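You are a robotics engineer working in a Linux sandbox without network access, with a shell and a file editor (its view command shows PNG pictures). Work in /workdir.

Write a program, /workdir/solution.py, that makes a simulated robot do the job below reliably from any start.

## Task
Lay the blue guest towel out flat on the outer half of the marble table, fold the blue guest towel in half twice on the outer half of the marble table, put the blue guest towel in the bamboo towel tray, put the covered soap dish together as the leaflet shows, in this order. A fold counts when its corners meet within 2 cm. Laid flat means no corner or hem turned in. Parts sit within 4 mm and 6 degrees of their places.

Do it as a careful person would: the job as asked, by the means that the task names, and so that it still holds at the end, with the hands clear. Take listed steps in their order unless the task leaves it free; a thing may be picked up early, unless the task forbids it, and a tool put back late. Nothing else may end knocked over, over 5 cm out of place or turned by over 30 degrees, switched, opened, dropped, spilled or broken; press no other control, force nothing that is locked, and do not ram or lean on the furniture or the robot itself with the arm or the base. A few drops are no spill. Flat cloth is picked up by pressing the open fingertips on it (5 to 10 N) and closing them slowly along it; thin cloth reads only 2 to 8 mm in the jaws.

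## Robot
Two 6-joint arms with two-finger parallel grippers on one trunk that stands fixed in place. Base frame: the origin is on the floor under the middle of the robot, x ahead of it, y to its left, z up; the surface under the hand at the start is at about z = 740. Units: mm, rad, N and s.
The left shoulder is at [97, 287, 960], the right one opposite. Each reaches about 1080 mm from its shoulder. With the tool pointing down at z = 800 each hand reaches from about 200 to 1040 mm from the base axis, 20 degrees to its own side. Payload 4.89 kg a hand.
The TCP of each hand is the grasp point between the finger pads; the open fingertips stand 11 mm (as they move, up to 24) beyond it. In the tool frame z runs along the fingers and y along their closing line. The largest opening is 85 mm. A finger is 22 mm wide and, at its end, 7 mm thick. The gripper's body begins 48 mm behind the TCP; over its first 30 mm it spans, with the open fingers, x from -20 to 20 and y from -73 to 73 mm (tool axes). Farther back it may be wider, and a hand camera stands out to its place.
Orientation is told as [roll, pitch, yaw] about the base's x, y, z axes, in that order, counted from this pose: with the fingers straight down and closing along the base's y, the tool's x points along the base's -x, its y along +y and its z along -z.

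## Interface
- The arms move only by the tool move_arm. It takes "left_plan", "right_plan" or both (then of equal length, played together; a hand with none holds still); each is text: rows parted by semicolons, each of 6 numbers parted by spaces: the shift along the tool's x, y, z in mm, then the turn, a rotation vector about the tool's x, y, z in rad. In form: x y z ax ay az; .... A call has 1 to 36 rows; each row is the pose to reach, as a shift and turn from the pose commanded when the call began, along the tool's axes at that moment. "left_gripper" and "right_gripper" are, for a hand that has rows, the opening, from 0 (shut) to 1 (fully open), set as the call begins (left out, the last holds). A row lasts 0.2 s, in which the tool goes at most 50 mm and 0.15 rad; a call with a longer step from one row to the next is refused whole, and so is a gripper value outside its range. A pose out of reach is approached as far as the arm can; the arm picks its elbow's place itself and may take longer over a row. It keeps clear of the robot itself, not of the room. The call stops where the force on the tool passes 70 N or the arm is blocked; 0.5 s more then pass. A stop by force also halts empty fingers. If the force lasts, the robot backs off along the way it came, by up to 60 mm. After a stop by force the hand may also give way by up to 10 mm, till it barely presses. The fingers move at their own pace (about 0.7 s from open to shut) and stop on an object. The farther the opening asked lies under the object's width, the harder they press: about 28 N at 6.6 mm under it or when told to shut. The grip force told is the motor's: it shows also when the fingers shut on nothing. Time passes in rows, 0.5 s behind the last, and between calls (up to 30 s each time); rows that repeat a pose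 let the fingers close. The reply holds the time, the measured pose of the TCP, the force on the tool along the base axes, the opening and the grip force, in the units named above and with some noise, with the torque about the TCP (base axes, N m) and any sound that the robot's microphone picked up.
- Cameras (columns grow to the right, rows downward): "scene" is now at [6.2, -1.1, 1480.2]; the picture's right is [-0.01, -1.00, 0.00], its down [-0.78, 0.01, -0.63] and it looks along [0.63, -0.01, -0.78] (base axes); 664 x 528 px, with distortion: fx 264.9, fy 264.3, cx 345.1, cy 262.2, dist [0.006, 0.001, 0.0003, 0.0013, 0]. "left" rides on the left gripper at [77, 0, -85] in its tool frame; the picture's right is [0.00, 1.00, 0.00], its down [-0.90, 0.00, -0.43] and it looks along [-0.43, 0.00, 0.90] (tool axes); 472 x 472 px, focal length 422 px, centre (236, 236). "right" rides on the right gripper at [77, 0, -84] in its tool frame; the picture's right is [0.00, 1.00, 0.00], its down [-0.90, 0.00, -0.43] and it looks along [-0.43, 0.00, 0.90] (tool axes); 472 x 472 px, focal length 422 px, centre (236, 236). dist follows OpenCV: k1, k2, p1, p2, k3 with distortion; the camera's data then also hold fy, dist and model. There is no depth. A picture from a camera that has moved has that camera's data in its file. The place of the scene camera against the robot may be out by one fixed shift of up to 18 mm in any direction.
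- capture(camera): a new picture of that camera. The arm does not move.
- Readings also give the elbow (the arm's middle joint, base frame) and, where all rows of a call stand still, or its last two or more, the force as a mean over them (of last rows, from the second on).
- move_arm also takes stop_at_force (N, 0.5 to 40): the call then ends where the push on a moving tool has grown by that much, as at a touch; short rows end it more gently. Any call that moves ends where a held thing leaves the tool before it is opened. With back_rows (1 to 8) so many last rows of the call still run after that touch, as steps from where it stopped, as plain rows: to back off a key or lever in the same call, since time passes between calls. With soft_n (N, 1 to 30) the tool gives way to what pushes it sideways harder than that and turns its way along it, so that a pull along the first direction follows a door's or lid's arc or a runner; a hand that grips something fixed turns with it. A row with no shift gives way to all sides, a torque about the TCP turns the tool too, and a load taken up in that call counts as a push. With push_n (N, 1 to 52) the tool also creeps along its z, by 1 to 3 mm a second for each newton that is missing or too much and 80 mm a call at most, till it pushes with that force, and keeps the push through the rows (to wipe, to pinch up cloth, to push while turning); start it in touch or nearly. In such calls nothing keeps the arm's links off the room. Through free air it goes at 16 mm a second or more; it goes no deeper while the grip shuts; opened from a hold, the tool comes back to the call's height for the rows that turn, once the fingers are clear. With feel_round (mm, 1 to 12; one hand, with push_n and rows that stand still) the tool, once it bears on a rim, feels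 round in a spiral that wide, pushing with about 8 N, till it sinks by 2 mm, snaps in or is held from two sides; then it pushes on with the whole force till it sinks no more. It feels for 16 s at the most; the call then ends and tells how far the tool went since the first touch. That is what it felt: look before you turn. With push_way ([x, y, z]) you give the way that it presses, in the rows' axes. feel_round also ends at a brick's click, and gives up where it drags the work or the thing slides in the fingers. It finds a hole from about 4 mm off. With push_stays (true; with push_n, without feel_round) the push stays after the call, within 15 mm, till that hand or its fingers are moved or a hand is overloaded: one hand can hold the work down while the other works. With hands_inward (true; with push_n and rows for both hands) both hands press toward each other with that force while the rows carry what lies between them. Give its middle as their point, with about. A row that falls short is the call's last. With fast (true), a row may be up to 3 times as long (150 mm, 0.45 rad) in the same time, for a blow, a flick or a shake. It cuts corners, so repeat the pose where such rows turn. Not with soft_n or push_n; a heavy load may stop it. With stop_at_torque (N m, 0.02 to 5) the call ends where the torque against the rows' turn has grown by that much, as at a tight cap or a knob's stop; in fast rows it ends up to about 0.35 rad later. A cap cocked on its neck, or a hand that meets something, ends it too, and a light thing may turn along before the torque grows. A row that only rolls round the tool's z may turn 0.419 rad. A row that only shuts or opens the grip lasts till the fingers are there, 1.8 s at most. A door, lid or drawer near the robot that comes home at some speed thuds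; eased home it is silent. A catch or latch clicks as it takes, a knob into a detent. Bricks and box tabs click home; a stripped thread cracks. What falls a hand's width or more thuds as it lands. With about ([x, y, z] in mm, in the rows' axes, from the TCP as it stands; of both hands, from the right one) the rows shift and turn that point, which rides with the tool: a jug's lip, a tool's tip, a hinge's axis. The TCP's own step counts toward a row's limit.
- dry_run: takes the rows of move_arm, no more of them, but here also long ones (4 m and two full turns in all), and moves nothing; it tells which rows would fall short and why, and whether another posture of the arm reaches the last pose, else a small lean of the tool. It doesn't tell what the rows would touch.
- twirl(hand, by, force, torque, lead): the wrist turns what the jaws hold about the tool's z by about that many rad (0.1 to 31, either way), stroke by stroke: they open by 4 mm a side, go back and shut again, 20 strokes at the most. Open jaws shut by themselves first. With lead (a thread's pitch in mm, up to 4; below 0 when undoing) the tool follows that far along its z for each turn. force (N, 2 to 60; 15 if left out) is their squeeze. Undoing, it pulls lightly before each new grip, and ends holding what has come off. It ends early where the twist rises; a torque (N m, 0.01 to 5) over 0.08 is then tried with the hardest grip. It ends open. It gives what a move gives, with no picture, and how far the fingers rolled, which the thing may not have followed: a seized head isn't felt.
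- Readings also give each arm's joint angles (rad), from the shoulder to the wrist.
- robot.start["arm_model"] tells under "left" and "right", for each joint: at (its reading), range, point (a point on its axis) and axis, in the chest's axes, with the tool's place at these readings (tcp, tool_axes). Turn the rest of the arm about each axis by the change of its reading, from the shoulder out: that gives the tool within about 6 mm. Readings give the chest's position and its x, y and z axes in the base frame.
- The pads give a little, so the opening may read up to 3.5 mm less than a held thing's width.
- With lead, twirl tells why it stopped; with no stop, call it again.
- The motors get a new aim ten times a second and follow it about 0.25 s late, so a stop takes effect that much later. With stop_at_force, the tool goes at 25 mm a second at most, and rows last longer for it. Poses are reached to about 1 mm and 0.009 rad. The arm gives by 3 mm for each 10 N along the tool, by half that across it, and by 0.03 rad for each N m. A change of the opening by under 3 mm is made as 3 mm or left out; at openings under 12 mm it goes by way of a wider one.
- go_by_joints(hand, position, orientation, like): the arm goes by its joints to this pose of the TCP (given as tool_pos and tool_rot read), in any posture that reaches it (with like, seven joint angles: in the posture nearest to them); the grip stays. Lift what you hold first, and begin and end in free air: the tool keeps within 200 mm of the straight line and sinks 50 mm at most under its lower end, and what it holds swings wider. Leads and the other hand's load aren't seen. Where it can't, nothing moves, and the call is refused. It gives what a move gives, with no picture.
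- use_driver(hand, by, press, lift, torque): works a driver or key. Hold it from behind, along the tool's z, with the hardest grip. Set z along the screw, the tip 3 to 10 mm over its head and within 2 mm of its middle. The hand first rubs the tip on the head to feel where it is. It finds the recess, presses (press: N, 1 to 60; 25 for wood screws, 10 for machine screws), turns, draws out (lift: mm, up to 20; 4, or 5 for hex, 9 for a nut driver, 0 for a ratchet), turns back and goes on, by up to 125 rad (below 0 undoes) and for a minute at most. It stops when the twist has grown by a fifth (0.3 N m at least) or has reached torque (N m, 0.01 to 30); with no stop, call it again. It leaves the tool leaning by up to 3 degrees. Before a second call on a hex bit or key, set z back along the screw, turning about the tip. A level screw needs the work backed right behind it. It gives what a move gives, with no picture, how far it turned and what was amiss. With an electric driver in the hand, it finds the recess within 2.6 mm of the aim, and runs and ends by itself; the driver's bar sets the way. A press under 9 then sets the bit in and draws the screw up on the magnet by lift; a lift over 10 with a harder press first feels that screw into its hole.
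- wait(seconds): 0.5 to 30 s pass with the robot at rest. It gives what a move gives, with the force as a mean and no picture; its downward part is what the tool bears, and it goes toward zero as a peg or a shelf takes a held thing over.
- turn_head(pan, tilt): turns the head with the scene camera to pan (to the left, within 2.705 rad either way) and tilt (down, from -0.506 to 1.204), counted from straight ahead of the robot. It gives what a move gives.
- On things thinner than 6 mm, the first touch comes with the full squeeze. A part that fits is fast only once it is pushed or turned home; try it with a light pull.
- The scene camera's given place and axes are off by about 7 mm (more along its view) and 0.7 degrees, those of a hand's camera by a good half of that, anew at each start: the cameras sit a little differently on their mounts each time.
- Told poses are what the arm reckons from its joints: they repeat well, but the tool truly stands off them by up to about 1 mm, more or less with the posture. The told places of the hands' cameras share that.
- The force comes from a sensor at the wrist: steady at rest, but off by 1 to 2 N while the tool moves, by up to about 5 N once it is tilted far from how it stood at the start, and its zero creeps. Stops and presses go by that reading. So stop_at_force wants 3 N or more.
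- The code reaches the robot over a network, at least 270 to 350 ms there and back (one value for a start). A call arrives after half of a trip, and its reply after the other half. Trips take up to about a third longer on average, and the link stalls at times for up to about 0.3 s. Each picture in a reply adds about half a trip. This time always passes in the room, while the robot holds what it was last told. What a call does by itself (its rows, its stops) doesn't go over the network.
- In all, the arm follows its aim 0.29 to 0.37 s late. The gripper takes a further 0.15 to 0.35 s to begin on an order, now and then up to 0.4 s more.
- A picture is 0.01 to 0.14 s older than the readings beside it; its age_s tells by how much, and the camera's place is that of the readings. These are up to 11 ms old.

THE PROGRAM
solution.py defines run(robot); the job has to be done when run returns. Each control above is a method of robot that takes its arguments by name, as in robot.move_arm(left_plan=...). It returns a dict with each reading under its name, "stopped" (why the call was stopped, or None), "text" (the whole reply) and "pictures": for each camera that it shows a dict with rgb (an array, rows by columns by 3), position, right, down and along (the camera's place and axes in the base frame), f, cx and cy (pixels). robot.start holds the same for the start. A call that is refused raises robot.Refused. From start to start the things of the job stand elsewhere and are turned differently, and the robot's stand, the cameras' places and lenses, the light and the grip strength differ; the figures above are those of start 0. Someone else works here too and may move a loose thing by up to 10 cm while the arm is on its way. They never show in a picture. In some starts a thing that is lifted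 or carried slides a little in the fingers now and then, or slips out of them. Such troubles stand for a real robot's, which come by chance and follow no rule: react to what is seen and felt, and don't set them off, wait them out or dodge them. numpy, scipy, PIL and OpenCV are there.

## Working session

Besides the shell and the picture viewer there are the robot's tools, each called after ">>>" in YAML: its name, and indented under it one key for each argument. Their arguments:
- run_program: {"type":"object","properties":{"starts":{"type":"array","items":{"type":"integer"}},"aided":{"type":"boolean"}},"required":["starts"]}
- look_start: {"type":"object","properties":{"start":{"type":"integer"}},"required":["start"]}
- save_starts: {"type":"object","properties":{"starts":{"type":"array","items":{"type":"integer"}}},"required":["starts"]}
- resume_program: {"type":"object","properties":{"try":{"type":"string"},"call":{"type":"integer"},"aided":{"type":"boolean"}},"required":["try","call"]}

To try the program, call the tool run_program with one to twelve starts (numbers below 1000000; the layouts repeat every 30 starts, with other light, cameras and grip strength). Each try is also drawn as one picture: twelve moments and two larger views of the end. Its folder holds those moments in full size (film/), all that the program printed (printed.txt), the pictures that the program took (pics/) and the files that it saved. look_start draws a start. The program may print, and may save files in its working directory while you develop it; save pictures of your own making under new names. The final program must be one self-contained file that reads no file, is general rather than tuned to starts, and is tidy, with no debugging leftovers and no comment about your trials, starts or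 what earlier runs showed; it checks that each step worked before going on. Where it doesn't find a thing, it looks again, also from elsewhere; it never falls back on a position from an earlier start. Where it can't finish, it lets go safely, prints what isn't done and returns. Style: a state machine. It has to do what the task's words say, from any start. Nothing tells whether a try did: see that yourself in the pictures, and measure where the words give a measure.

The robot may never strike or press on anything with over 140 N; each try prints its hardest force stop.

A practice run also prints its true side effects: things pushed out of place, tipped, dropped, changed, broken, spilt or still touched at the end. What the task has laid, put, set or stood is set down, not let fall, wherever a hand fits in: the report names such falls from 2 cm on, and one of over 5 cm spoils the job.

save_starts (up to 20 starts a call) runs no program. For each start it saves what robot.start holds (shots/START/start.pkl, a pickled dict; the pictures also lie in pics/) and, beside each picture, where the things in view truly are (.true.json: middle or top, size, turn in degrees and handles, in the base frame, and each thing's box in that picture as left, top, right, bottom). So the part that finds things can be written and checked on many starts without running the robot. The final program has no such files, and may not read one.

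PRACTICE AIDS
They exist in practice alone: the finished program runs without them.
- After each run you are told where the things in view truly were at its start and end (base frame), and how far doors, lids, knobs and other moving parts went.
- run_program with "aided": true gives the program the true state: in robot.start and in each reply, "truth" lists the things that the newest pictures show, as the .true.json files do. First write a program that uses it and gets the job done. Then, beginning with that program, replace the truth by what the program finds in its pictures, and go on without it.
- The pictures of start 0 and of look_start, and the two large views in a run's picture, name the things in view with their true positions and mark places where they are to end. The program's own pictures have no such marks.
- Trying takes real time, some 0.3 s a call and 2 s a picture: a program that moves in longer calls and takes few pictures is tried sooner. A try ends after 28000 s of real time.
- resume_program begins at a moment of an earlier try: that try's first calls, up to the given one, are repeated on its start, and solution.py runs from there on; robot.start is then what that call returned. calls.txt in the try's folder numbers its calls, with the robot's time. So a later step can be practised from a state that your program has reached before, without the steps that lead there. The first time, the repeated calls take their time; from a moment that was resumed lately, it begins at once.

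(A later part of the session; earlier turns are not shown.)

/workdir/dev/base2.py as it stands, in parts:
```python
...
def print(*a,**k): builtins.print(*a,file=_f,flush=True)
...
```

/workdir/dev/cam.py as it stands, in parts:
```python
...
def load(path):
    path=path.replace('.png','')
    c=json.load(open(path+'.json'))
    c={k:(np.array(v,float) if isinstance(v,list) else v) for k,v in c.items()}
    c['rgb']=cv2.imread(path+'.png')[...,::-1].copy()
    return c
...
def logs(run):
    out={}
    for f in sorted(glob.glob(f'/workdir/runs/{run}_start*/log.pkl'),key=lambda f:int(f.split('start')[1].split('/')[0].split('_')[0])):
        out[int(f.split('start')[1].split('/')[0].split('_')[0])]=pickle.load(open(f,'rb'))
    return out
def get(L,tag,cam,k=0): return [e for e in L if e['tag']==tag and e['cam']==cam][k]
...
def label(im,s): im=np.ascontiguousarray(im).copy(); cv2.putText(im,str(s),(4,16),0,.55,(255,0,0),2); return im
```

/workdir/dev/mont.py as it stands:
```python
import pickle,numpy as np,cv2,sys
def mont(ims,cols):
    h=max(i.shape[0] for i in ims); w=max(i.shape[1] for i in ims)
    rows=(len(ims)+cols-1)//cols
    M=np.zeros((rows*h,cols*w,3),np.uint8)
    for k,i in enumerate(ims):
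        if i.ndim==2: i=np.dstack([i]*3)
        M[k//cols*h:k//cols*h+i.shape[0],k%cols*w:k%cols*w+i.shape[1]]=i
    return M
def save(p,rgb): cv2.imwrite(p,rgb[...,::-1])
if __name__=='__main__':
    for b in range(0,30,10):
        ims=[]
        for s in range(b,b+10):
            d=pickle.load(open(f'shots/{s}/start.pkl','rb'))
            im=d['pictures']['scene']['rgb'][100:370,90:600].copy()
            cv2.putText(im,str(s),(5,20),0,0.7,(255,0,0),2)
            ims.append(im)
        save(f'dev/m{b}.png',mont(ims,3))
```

View /workdir/dev/a.png

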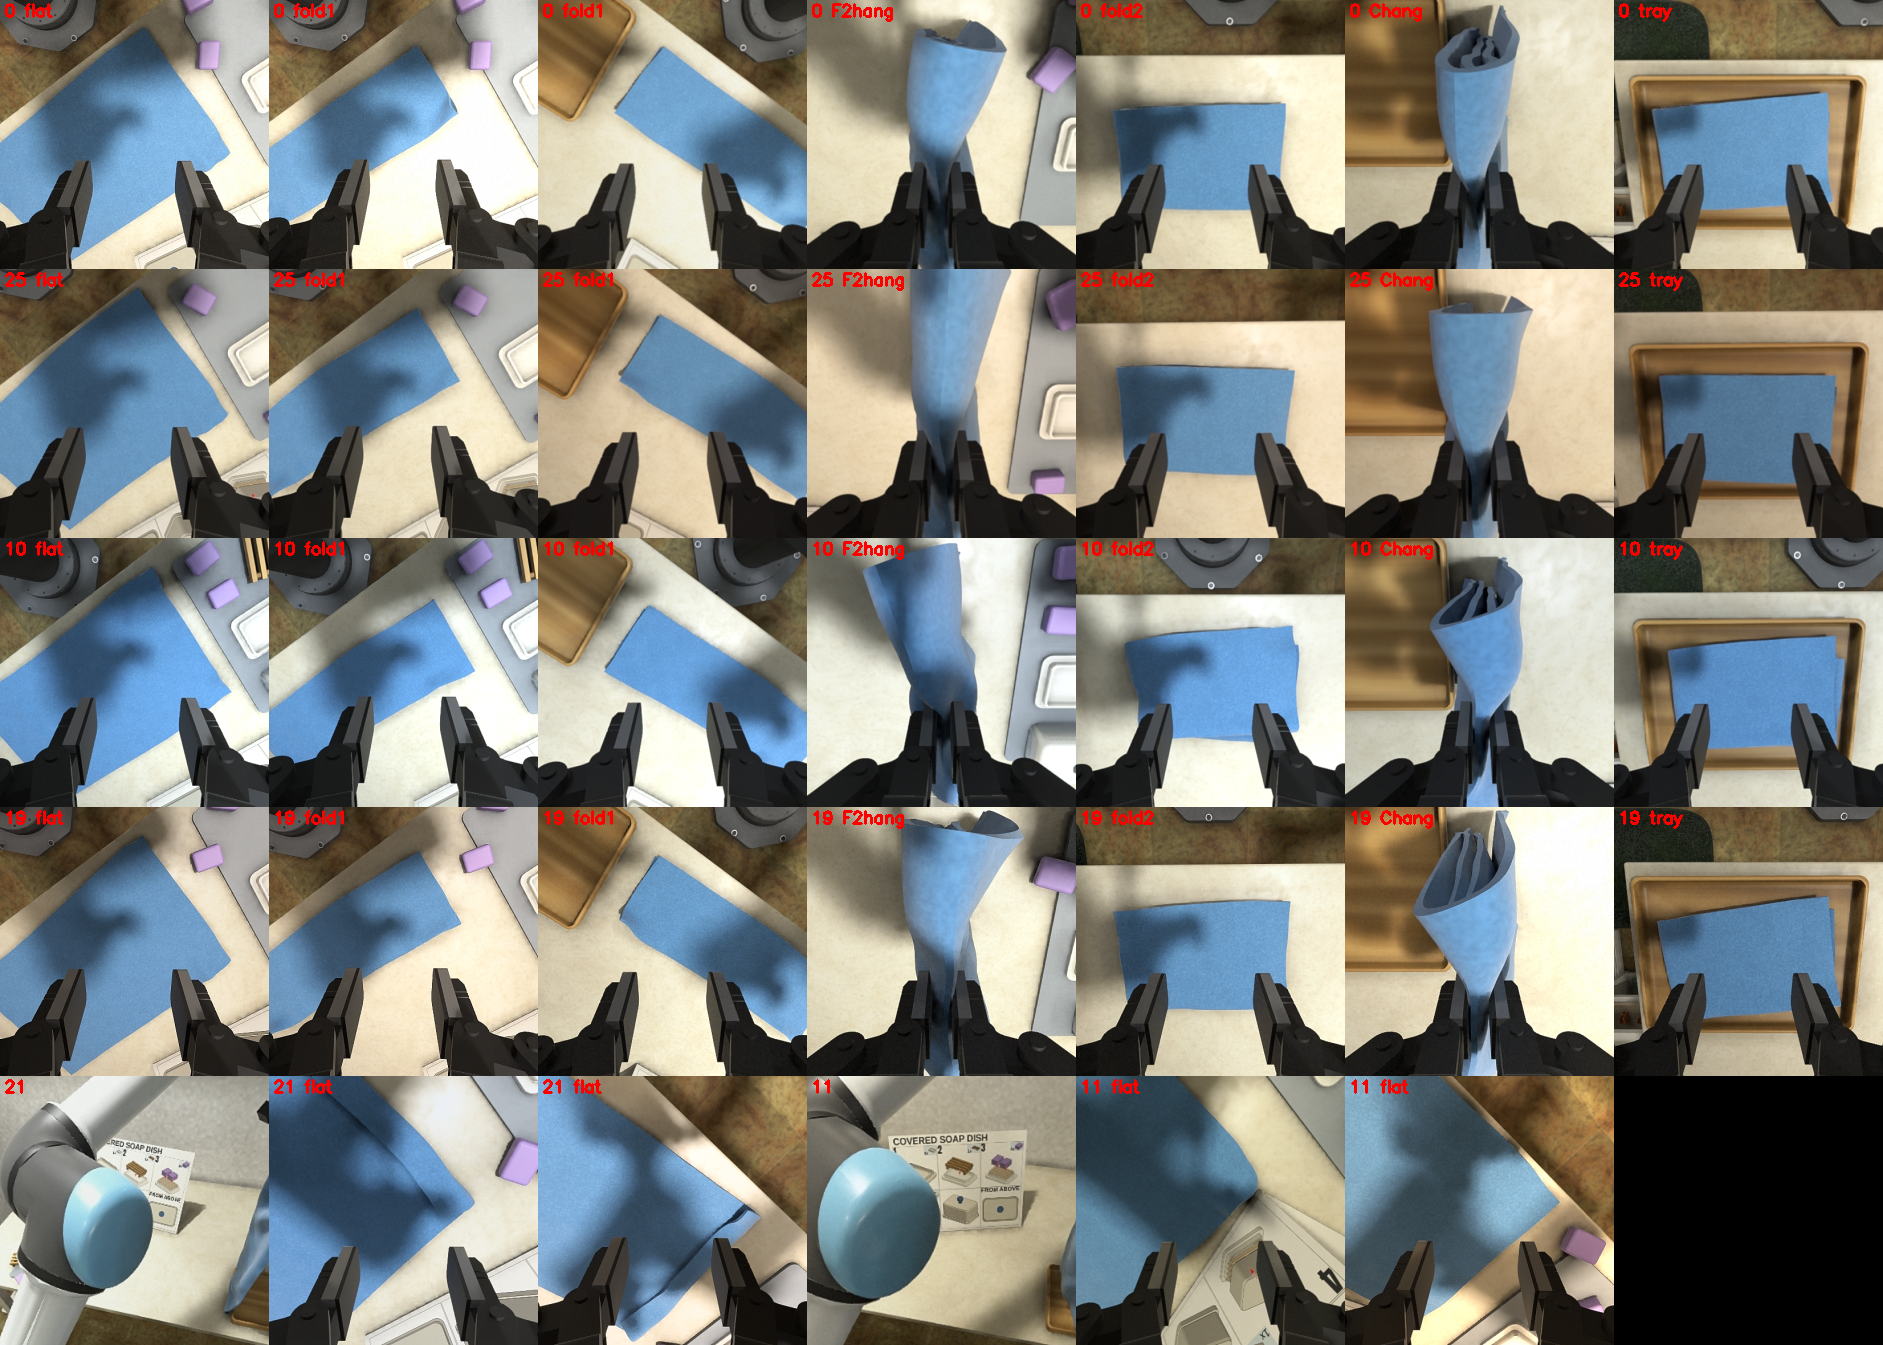

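```bash
cd /workdir && for s in 21 11; do tail -9 runs/010_start$s/log.txt | cut -c1-330; done; cat runs/010_start19/log.txt | grep -v towel | sed -E 's/F\[[^]]*\]//g; s/  +/ /g' | cut -c1-110 | head -32; grep -h "over" runs/010_start{0,25,10}/log.txt | cut -c1-250
```

```text
 34.5 start l [ 676.4 -130.3 1199.9] F[-0.6 -0.1 -0.1] w2.8 g44 | r [ 432.7 -135.7 1201.4] F[ 0.  -0.3 -0.5] w2.4 g43 
   towel hang [[731, -207, 773], [469, -116, 743], [426, -142, 1175], [681, -135, 1208]] open 0.11 top 1208.0
 41.0 lay l [681.8 350.6 774. ] F[-0.5 -0.6  1.5] w2.8 g44 | r [432.6 348.2 774. ] F[-0.5 -1.6  6.7] w2.4 g44 
 43.8 open l [681.6 350.5 774. ] F[0.3 0.2 0.9] w45.6 g0 | r [433.5 348.3 775.5] F[ 0.2 -0.3 -0.1] w44.8 g0 
 45.5 off l [681.5 350.5 818.3] F[-0.2 -0.5  0.1] w45.6 g0 | r [432.7 348.1 815.9] F[ 0.   0.  -0.5] w44.8 g0 
 47.5 over l [637.4 338.4 947. ] F[ 0.3 -0.5 -0.1] w45.6 g0 | r [455.5 232.4 960.9] F[ 0.4 -0.2  0. ] w44.8 g0 
   towel flat [[763, -5, 743], [470, -39, 752], [428, 337, 762], [709, 339, 749]] open 0.92 top 763.0
free [np.True_, np.True_, np.True_, np.False_]
wall 143.62023615837097
 37.0 start l [ 619.1 -174.2 1198.7] F[ 0.9 -0.4 -0.6] w3.7 g20 | r [ 391.8 -179.6 1201.9] F[ 1.7 -0.7  0. ] w3.3 g19 
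   towel hang [[669, -224, 778], [383, -237, 777], [391, -179, 1209], [622, -176, 1185]] open 0.13 top 1209.0
 43.5 lay l [624.  308.9 773.2] F[ 0.1 -0.1  0.2] w3.7 g20 | r [394.3 305.2 772.6] F[ 0.2 -0.4  0.7] w3.3 g20 
 45.2 open l [624.1 308.7 773.4] F[0.3 0.1 0.1] w44.8 g0 | r [394.3 305.1 772.6] F[ 0.3 -0.3  0.5] w45.5 g0 
 46.7 off l [624.1 309.  818.8] F[ 0.1  0.3 -0.9] w44.8 g0 | r [394.1 304.9 817.7] F[ 0.2 -0.2 -0.6] w45.5 g0 
 48.4 over l [597.7 300.5 927.8] F[-0.1 -0.1 -0.4] w44.8 g0 | r [402.9 248.5 929.3] F[ 0.7 -0.9 -0.1] w45.5 g0 
   towel flat [[660, -95, 743], [366, -95, 748], [361, 343, 744], [646, 327, 743]] open 1.0 top 759.0
free [np.True_, np.True_, np.True_, np.False_]
wall 144.0856738090515
variant 1
 3.3 rim r [ 584.5 -329.2 777.9] w30.4 g0 
 5.1 grip r [ 584.5 -329.1 777.9] w6.0 g25 
 7.8 slide r [ 584.1 -517.6 778.1] w6.0 g24 
 9.5 open r [ 584.2 -517.7 778.1] w29.9 g0 
 10.9 r [ 584.6 -517.9 857.5] w29.9 g0 
 14.4 l [ 533. 241.9 1099.6] w85.1 g0 | r [ 532.7 -47.6 1100.5] w29.9 g0 
free [np.True_, np.False_, np.True_, np.True_]
 19.8 S down l [746.1 262.7 769.4] w52.4 g0 | r [551.2 99.1 769.8] w52.0 g0 
 21.5 push l [746.1 262.6 763.1] w52.9 g2 | r [550.8 99.4 766. ] w52.0 g0 
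 23.2 push l [746.1 262.7 762.9] w52.9 g1 | r [551.4 99.6 764.8] w52.4 g0 
 29.4 shut l [745.1 261.2 766.7] w3.7 g25 | r [552. 100. 767.8] w5.5 g5 
 33.0 lift l [ 652.2 155.7 1170.4] w3.2 g24 | r [ 476.9 10.1 1171.3] w2.8 g25 
 34.9 stretch l [ 663.2 164.1 1170. ] w3.2 g25 | r [ 466.1 0.6 1171.5] w2.8 g25 
span 252.15806092852057
 38.9 start l [ 723. -225.1 1196.7] w3.2 g25 | r [ 481. -235. 1202.3] w2.8 g25 
 46.4 lay l [736.2 251.3 773.7] w3.2 g25 | r [481.7 248.1 773.3] w2.8 g24 
 48.5 open l [736.2 251.4 773.8] w44.9 g0 | r [481.7 248.9 772. ] w44.9 g0 
 50.2 off l [736.3 251.4 818.7] w44.9 g0 | r [481.8 248.7 817.4] w44.9 g0 
 53.7 over l [ 553.2 203. 1090.3] w44.9 g0 | r [ 552.3 -98.8 1091.3] w44.9 g0 
 57.9 F1 down l [617.5 259.6 768.5] w55.9 g0 | r [ 649.6 -117.2 768.6] w55.9 g0 
 59.5 push l [617.5 259.6 763. ] w56.4 g1 | r [ 649.3 -117.5 765. ] w55.9 g0 
 61.2 push l [617.3 259.6 763. ] w56.4 g1 | r [ 649.5 -117.5 764. ] w56.4 g2 
 64.7 shut l [617.2 259.1 767.3] w4.4 g25 | r [ 650.1 -116.8 767.9] w4.4 g24 
 69.0 lift l [413.8 241.8 901.9] w4.4 g24 | r [ 412.9 -138.2 901.6] w4.4 g25 
 74.2 lay l [629.2 242.8 773.6] w4.4 g25 | r [ 628.6 -138.6 774.2] w4.4 g25 
 76.6 open l [629.3 242.7 772.3] w36.3 g0 | r [ 628.8 -138.4 774. ] w36.3 g0 
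 79.4 off l [644.8 242.2 815.1] w36.3 g0 | r [ 643.8 -138.7 815.8] w36.3 g0 
 82.4 over l [ 555.1 201.4 1086.2] w36.3 g0 | r [ 552.7 -96.7 1087.2] w36.3 g0 
fold1 err [ 5. -3. -8.] [ 5. -6. -8.]
 85.8 l [533.8 381.5 947.2] w36.3 g0 | r [567.3 52.7 896.6] w36.3 g0 
 87.7 F2 down r [567.1 51.6 763.9] w70.8 g1 
 48.0 over l [ 503.3  117.5 1089.8] F[ 0.   0.1 -0.3] w45.6 g0 | r [ 502.4 -183.4 1089.9] F[0.6 0.4 0.1] w45.1 g0 
 77.7 over l [ 504.3  116.3 1086.8] F[ 0.2 -0.1 -0.6] w36.3 g0 | r [ 504.  -182.3 1086.4] F[ 0.2  0.9 -0.1] w36.3 g0 
 49.3 over l [ 603.3  143.5 1089.6] F[-0.4  0.1  0.2] w44.4 g0 | r [ 602.2 -158.5 1091.3] F[-0.5  0.2 -0.8] w45.2 g0 
 76.3 over l [ 603.2  143.3 1087.9] F[-0.4  0.7  0.1] w35.6 g0 | r [ 601.9 -156.4 1086.6] F[ 0.  -0.5 -0.4] w36.0 g0 
 46.0 over l [ 402.9  194.7 1091.1] F[-0.2 -0.3  0.1] w44.7 g0 | r [ 401.9 -108.3 1089.9] F[-0.3  0.4  0.2] w45.2 g0 
 60.0 over l [ 401.7  193.9 1086.8] F[ 0.3 -0.1  0.4] w49.9 g0 | r [ 403.5 -108.3 1087.8] F[-0.3  0.1 -0.3] w49.6 g0 
 84.9 over l [ 404.4  193.7 1088. ] F[-0.2 -0.5  0.2] w36.5 g0 | r [ 401.2 -107.  1086.5] F[-0.9 -0.1 -0.7] w36.5 g0 
```

```bash
cd /workdir && ls runs/003_start0/pics | grep png | tr '\n' ' '; python -c "
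import sys; sys.path.insert(0,'dev')
from cam import *
ims=[cv2.resize(load('runs/003_start0/pics/%s'%n)['rgb'][::-1,::-1],None,fx=2,fy=2,interpolation=cv2.INTER_CUBIC) for n in ('007_right','009_right')]
save('dev/a.png',mont(ims,2))
D=logs('007'); print([(e['tag'],e['cam']) for e in D[1]]); print(get(D[1],'top','left')['truth'])
"
```

```text
000_left.png 000_right.png 000_scene.png 002_scene.png 004_right.png 007_right.png 009_right.png 012_right.png 014_right.png 018_left.png 020_left.png 023_left.png 025_left.png 028_left.png 030_left.png 033_left.png [('over', 'left'), ('over', 'right'), ('over', 'scene'), ('hover', 'left'), ('hover', 'right'), ('top', 'left'), ('top', 'right'), ('china soap dish', 'left'), ('tray', 'right'), ('bamboo drain grid', 'left'), ('lavender guest soap', 'left'), ('lavender guest soap', 'left'), ('china soap dish cover', 'left')]
[{'name': 'blue guest towel', 'centre': [704.0, 136.0, 760.0], 'corners': [[574.0, 87.0, 779.0], [785.0, 35.0, 744.0], [751.0, 292.0, 747.0], [650.0, 247.0, 754.0]], 'top_z': 810.0, 'own_corners': [[785.0, 35.0, 744.0], [682.0, 96.0, 743.0], [574.0, 87.0, 779.0], [751.0, 292.0, 747.0]], 'lies_open': 0.32}, {'name': 'outer half of the marble table', 'top': [663.0, 150.0, 740.0], 'size': [1270.0, 420.0], 'yaw': 90.0}, {'name': 'tray', 'top': [595.0, -162.0, 746.0], 'size': [288.0, 208.0], 'yaw': -98.0}, {'name': 'bamboo drain grid', 'centre': [553.0, 595.0, 755.0], 'size': [100.0, 56.0, 22.0], 'yaw': 134.0, 'tilt': 5, 'foot_top_z': [740.0, 771.0]}, {'name': 'lavender guest soap', 'centre': [493.0, 479.0, 759.0], 'size': [46.0, 34.0, 22.0], 'yaw': -157.0, 'tilt': 0, 'foot_top_z': [748.0, 770.0]}, {'name': 'lavender guest soap', 'centre': [578.0, 455.0, 759.0], 'size': [46.0, 34.0, 22.0], 'yaw': -93.0, 'tilt': 0, 'foot_top_z':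 [748.0, 770.0]}, {'name': 'china soap dish cover', 'centre': [783.0, 505.0, 787.0], 'size': [123.0, 79.0, 78.0], 'yaw': -90.0, 'tilt': 0, 'foot_top_z': [748.0, 826.0]}, {'name': 'china soap dish', 'centre': [670.0, 505.0, 758.0], 'size': [130.0, 86.0, 20.0], 'yaw': -90.0, 'tilt': 0, 'foot_top_z': [748.0, 768.0]}, {'name': 'soap board', 'centre': [658.0, 505.0, 744.0], 'size': [190.0, 340.0, 8.0], 'yaw': -90.0, 'tilt': 0, 'foot_top_z': [740.0, 748.0]}, {'name': 'bamboo towel tray', 'centre': [595.0, -162.0, 754.0], 'size': [300.0, 220.0, 28.0], 'yaw': -98.0, 'tilt': 0, 'foot_top_z': [740.0, 768.0]}, {'name': 'soap dish leaflet', 'centre': [968.0, 225.0, 873.0], 'size': [420.0, 193.0, 265.0], 'yaw': -94.0, 'tilt': 0, 'foot_top_z': [740.0, 1005.0]}]
```

View /workdir/dev/a.png

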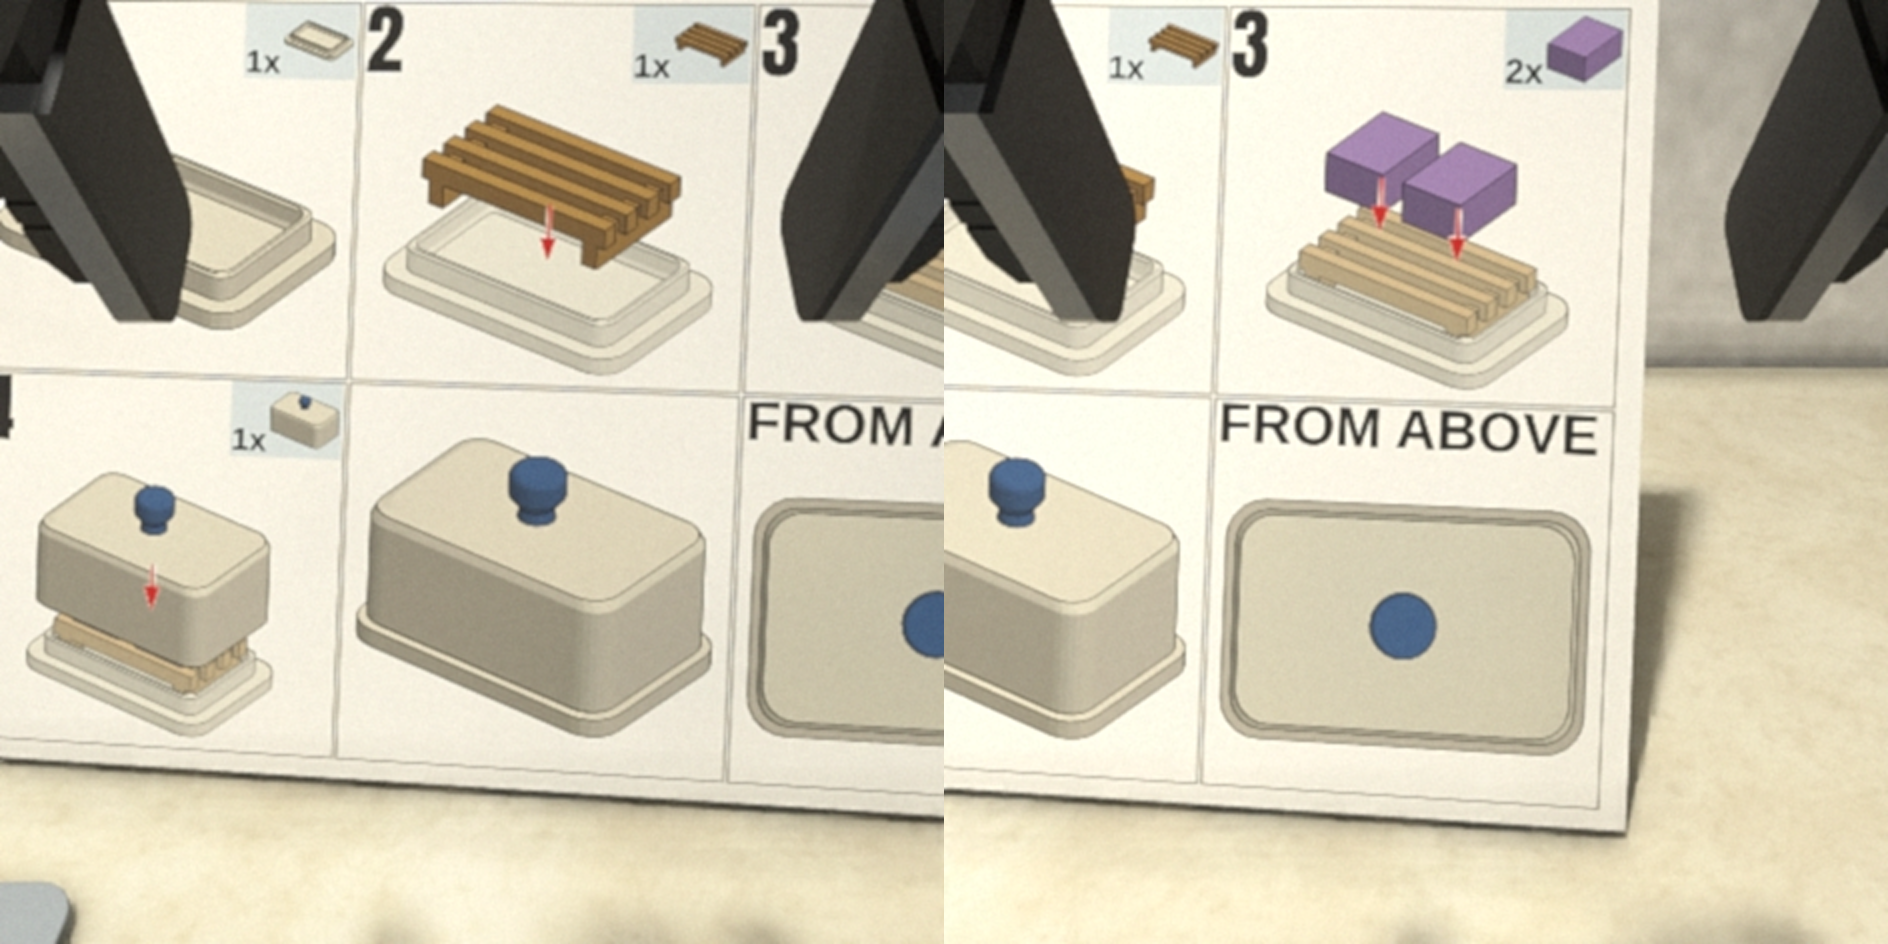

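```bash
cd /workdir && python -c "
import sys; sys.path.insert(0,'dev')
from cam import *
im=load('runs/003_start0/pics/009_right')['rgb'][::-1,::-1]
c=cv2.resize(im[40:200,150:330],None,fx=6,fy=6,interpolation=cv2.INTER_CUBIC)
for x in range(0,c.shape[1],60): cv2.line(c,(x,0),(x,8),(255,0,0)); cv2.putText(c,str(x),(x,20),0,.35,(255,0,0))
save('dev/a.png',c)
ims=[label(load('runs/003_start0/pics/%03d_left'%n)['rgb'],n) for n in (18,20,23,25,28,30,33)]+[load('runs/003_start0/pics/012_right')['rgb']]
save('dev/b.png',mont(ims,4))
"
```

```text
(no output)
```

View /workdir/dev/a.png

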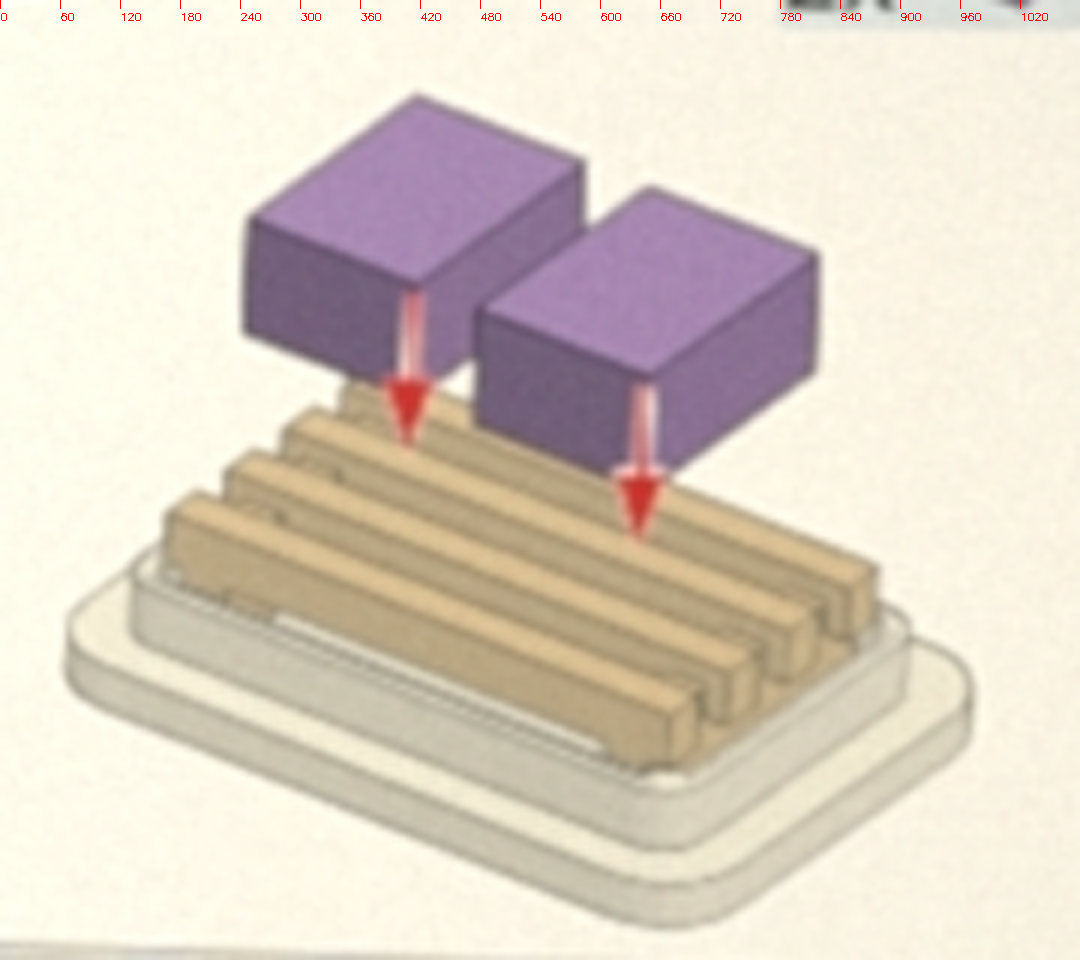

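View /workdir/dev/b.png

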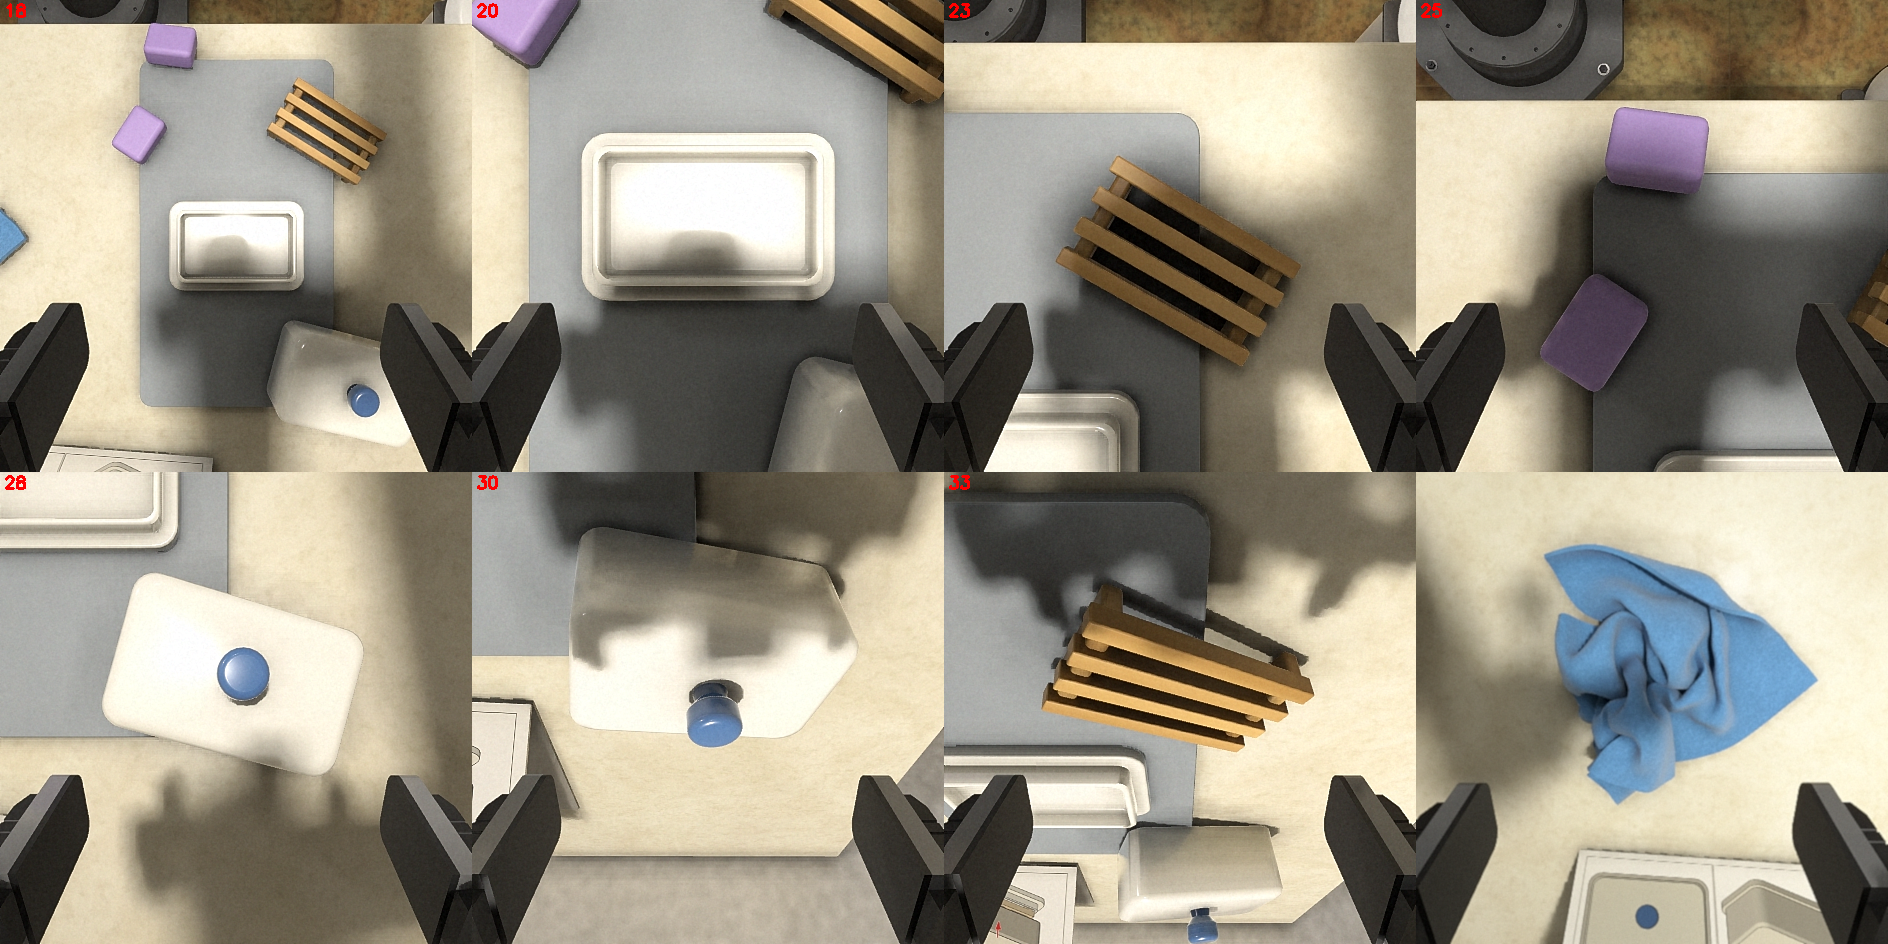

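```bash
cd /workdir && python -c "
import sys; sys.path.insert(0,'dev')
from cam import *
D=logs('007')
ims=[]
for s in (1,25,8):
    im=get(D[s],'top','left')['pic']['rgb']
    g=(255*(im/255.)**.5).astype(np.uint8)
    a=np.hstack([g[280:,:130],g[280:,-130:]])
    ims.append(cv2.resize(a,None,fx=3.5,fy=3.5,interpolation=cv2.INTER_CUBIC))
im=load('runs/003_start0/pics/009_right')['rgb'];g=(255*(im/255.)**.5).astype(np.uint8)
ims.append(cv2.resize(np.hstack([g[280:,:130],g[280:,-130:]]),None,fx=3.5,fy=3.5,interpolation=cv2.INTER_CUBIC))
save('dev/a.png',mont(ims,2))
for s in (0,1,2,3,4):
    d=pickle.load(open(f'shots/{s}/start.pkl','rb'))
    for h in ('left','right'):
        c=d['pictures'][h]; r=d[h+'_tool_rot']
        from scipy.spatial.transform import Rotation as Rot
        R=Rot.from_euler('xyz',r).as_matrix()@np.diag([-1,1,-1.])
        print(s,h,np.round(R.T@(np.array(c['position'])-d[h+'_tool_pos']),2),np.round(R.T@c['right'],4),np.round(R.T@c['along'],4),c['f'],c['cx'],c['cy'],d[h+'_width'],[k for k in c if k not in('rgb','position','right','down','along','f','cx','cy')])
"
```

```text
0 left [ 7.717e+01  5.000e-02 -8.485e+01] [-1.e-03  1.e+00 -6.e-04] [-4.308e-01  2.000e-04  9.024e-01] 421.5 236.0 236.0 85.3 ['age_s']
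0 right [ 77.   -0.8 -84.4] [-7.0e-04  1.0e+00 -1.2e-03] [-4.306e-01  7.000e-04  9.025e-01] 421.5 236.0 236.0 85.3 ['age_s']
1 left [ 77.18  -0.15 -84.62] [-9.e-04  1.e+00  1.e-03] [-0.4318 -0.0012  0.902 ] 421.5 236.0 236.0 85.2 ['age_s']
1 right [ 77.   -1.3 -84.5] [-1.e-03  1.e+00  5.e-04] [-4.324e-01 -9.000e-04  9.017e-01] 421.5 236.0 236.0 85.2 ['age_s']
2 left [ 7.74e+01 -2.00e-02 -8.47e+01] [0.0013 1.     0.001 ] [-4.298e-01 -4.000e-04  9.029e-01] 421.5 236.0 236.0 85.2 ['age_s']
2 right [ 77.23  -0.6  -84.55] [3.e-04 1.e+00 8.e-04] [-4.303e-01 -6.000e-04  9.028e-01] 421.5 236.0 236.0 85.2 ['age_s']
3 left [ 76.6   0.4 -85.1] [-3.e-04  1.e+00  7.e-04] [-4.304e-01 -8.000e-04  9.026e-01] 421.5 236.0 236.0 85.1 ['age_s']
3 right [ 77.    0.9 -84.8] [-8.0e-04  1.0e+00  1.7e-03] [-0.43   -0.0019  0.9029] 421.5 236.0 236.0 85.1 ['age_s']
4 left [ 76.77  -0.1  -84.85] [4.e-04 1.e+00 7.e-04] [-4.312e-01 -5.000e-04  9.022e-01] 421.5 236.0 236.0 85.0 ['age_s']
4 right [ 76.7   -0.23 -84.7 ] [1.5e-03 1.0e+00 3.0e-04] [-4.300e-01  4.000e-04  9.029e-01] 421.5 236.0 236.0 85.0 ['age_s']
```

View /workdir/dev/a.png

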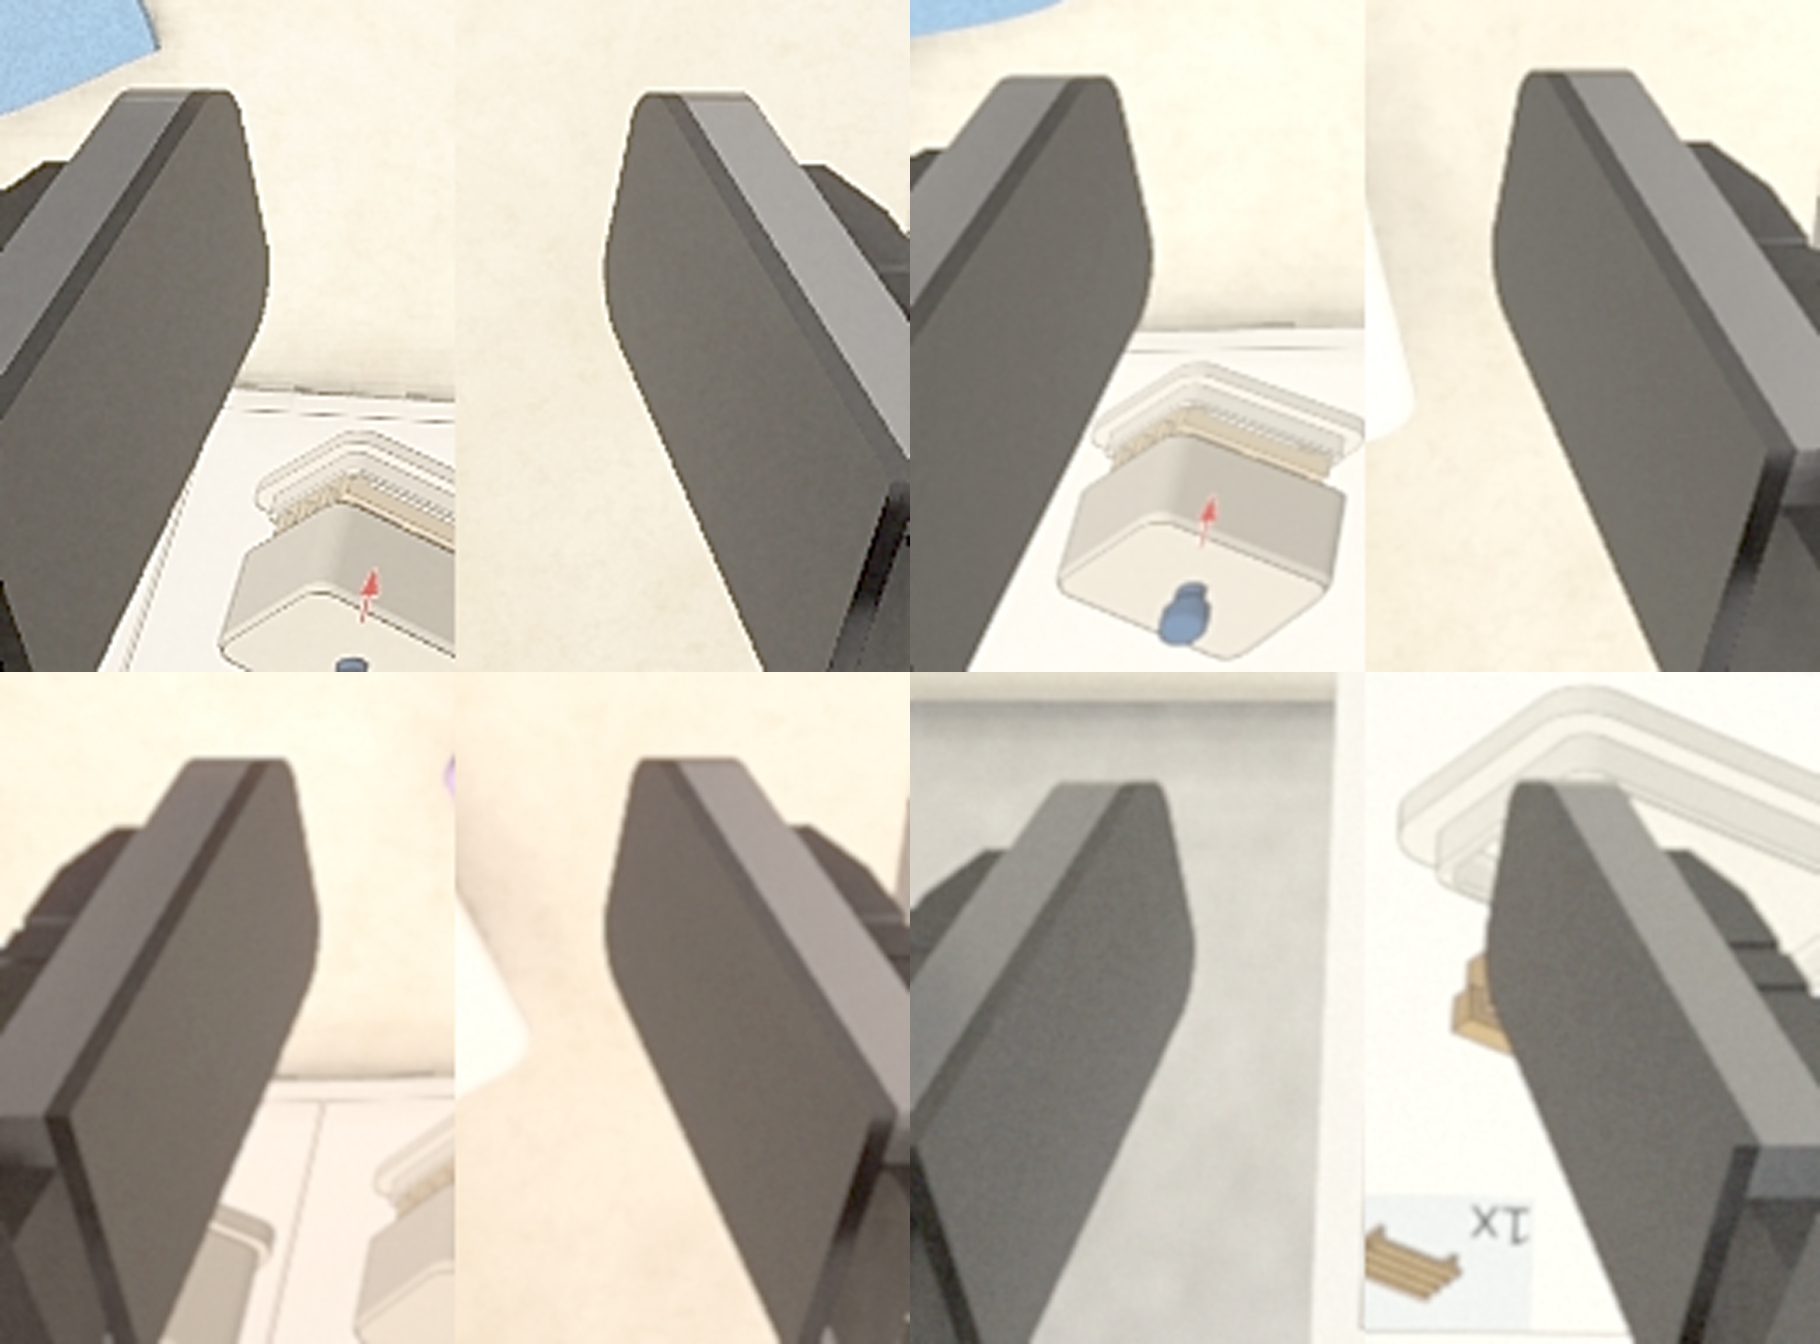

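```bash
cd /workdir && cat > dev/fing.py <<'EOF'
import sys; sys.path.insert(0,'/workdir/dev')
from cam import *
from scipy.spatial.transform import Rotation as Rot
from scipy.optimize import least_squares
np.set_printoptions(precision=2,suppress=True,linewidth=200)
R0=np.diag([-1.,1.,-1.])
def camtool(c,pos,R): return R.T@(np.array(c['position'])-pos), np.array([c['right'],c['down'],c['along']])@R
D=logs('007')
for s in (1,3):
  for e in D[s]:
    if e['cam']=='left':
        t,A=camtool(e['pic'],*e['pose']); print(s,e['tag'],t,np.degrees(Rot.from_matrix(A).as_euler('xyz')),e['width'])
EOF
python dev/fing.py
```

```text
1 over [ 76.97   0.29 -84.75] [ -0.28  25.63 -90.06] 85.2
1 hover [ 77.3   -0.35 -84.75] [  0.01  25.67 -90.11] 85.2
1 top [ 76.73   0.03 -85.03] [  0.04  25.41 -90.13] 85.2
1 china soap dish [ 77.45   0.15 -84.87] [ -0.05  25.61 -90.08] 85.2
1 bamboo drain grid [ 76.54  -1.45 -85.05] [  0.09  25.44 -90.02] 85.2
1 lavender guest soap [ 77.27  -0.56 -84.67] [ -0.03  25.62 -90.02] 85.2
1 lavender guest soap [ 77.47   0.51 -85.16] [ -0.33  25.59 -90.17] 85.2
1 china soap dish cover [ 77.94   0.08 -84.39] [ -0.16  25.73 -90.09] 85.2
3 over [ 76.43   0.56 -86.15] [ -0.19  25.4  -90.01] 85.1
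3 hover [ 77.16   0.46 -84.42] [  0.04  25.58 -89.97] 85.1
3 top [ 76.03   0.03 -85.08] [ -0.01  25.32 -90.05] 85.1
3 china soap dish [ 76.57   0.   -84.75] [ -0.04  25.51 -89.97] 85.1
3 bamboo drain grid [ 76.89   0.6  -85.  ] [ -0.11  25.47 -89.91] 85.1
3 lavender guest soap [ 77.31   0.63 -84.75] [ -0.01  25.68 -89.98] 85.1
3 lavender guest soap [ 76.88  -0.1  -84.81] [  0.17  25.36 -90.  ] 85.1
3 china soap dish cover [ 76.3    0.24 -84.9 ] [ -0.09  25.56 -90.05] 85.1
```

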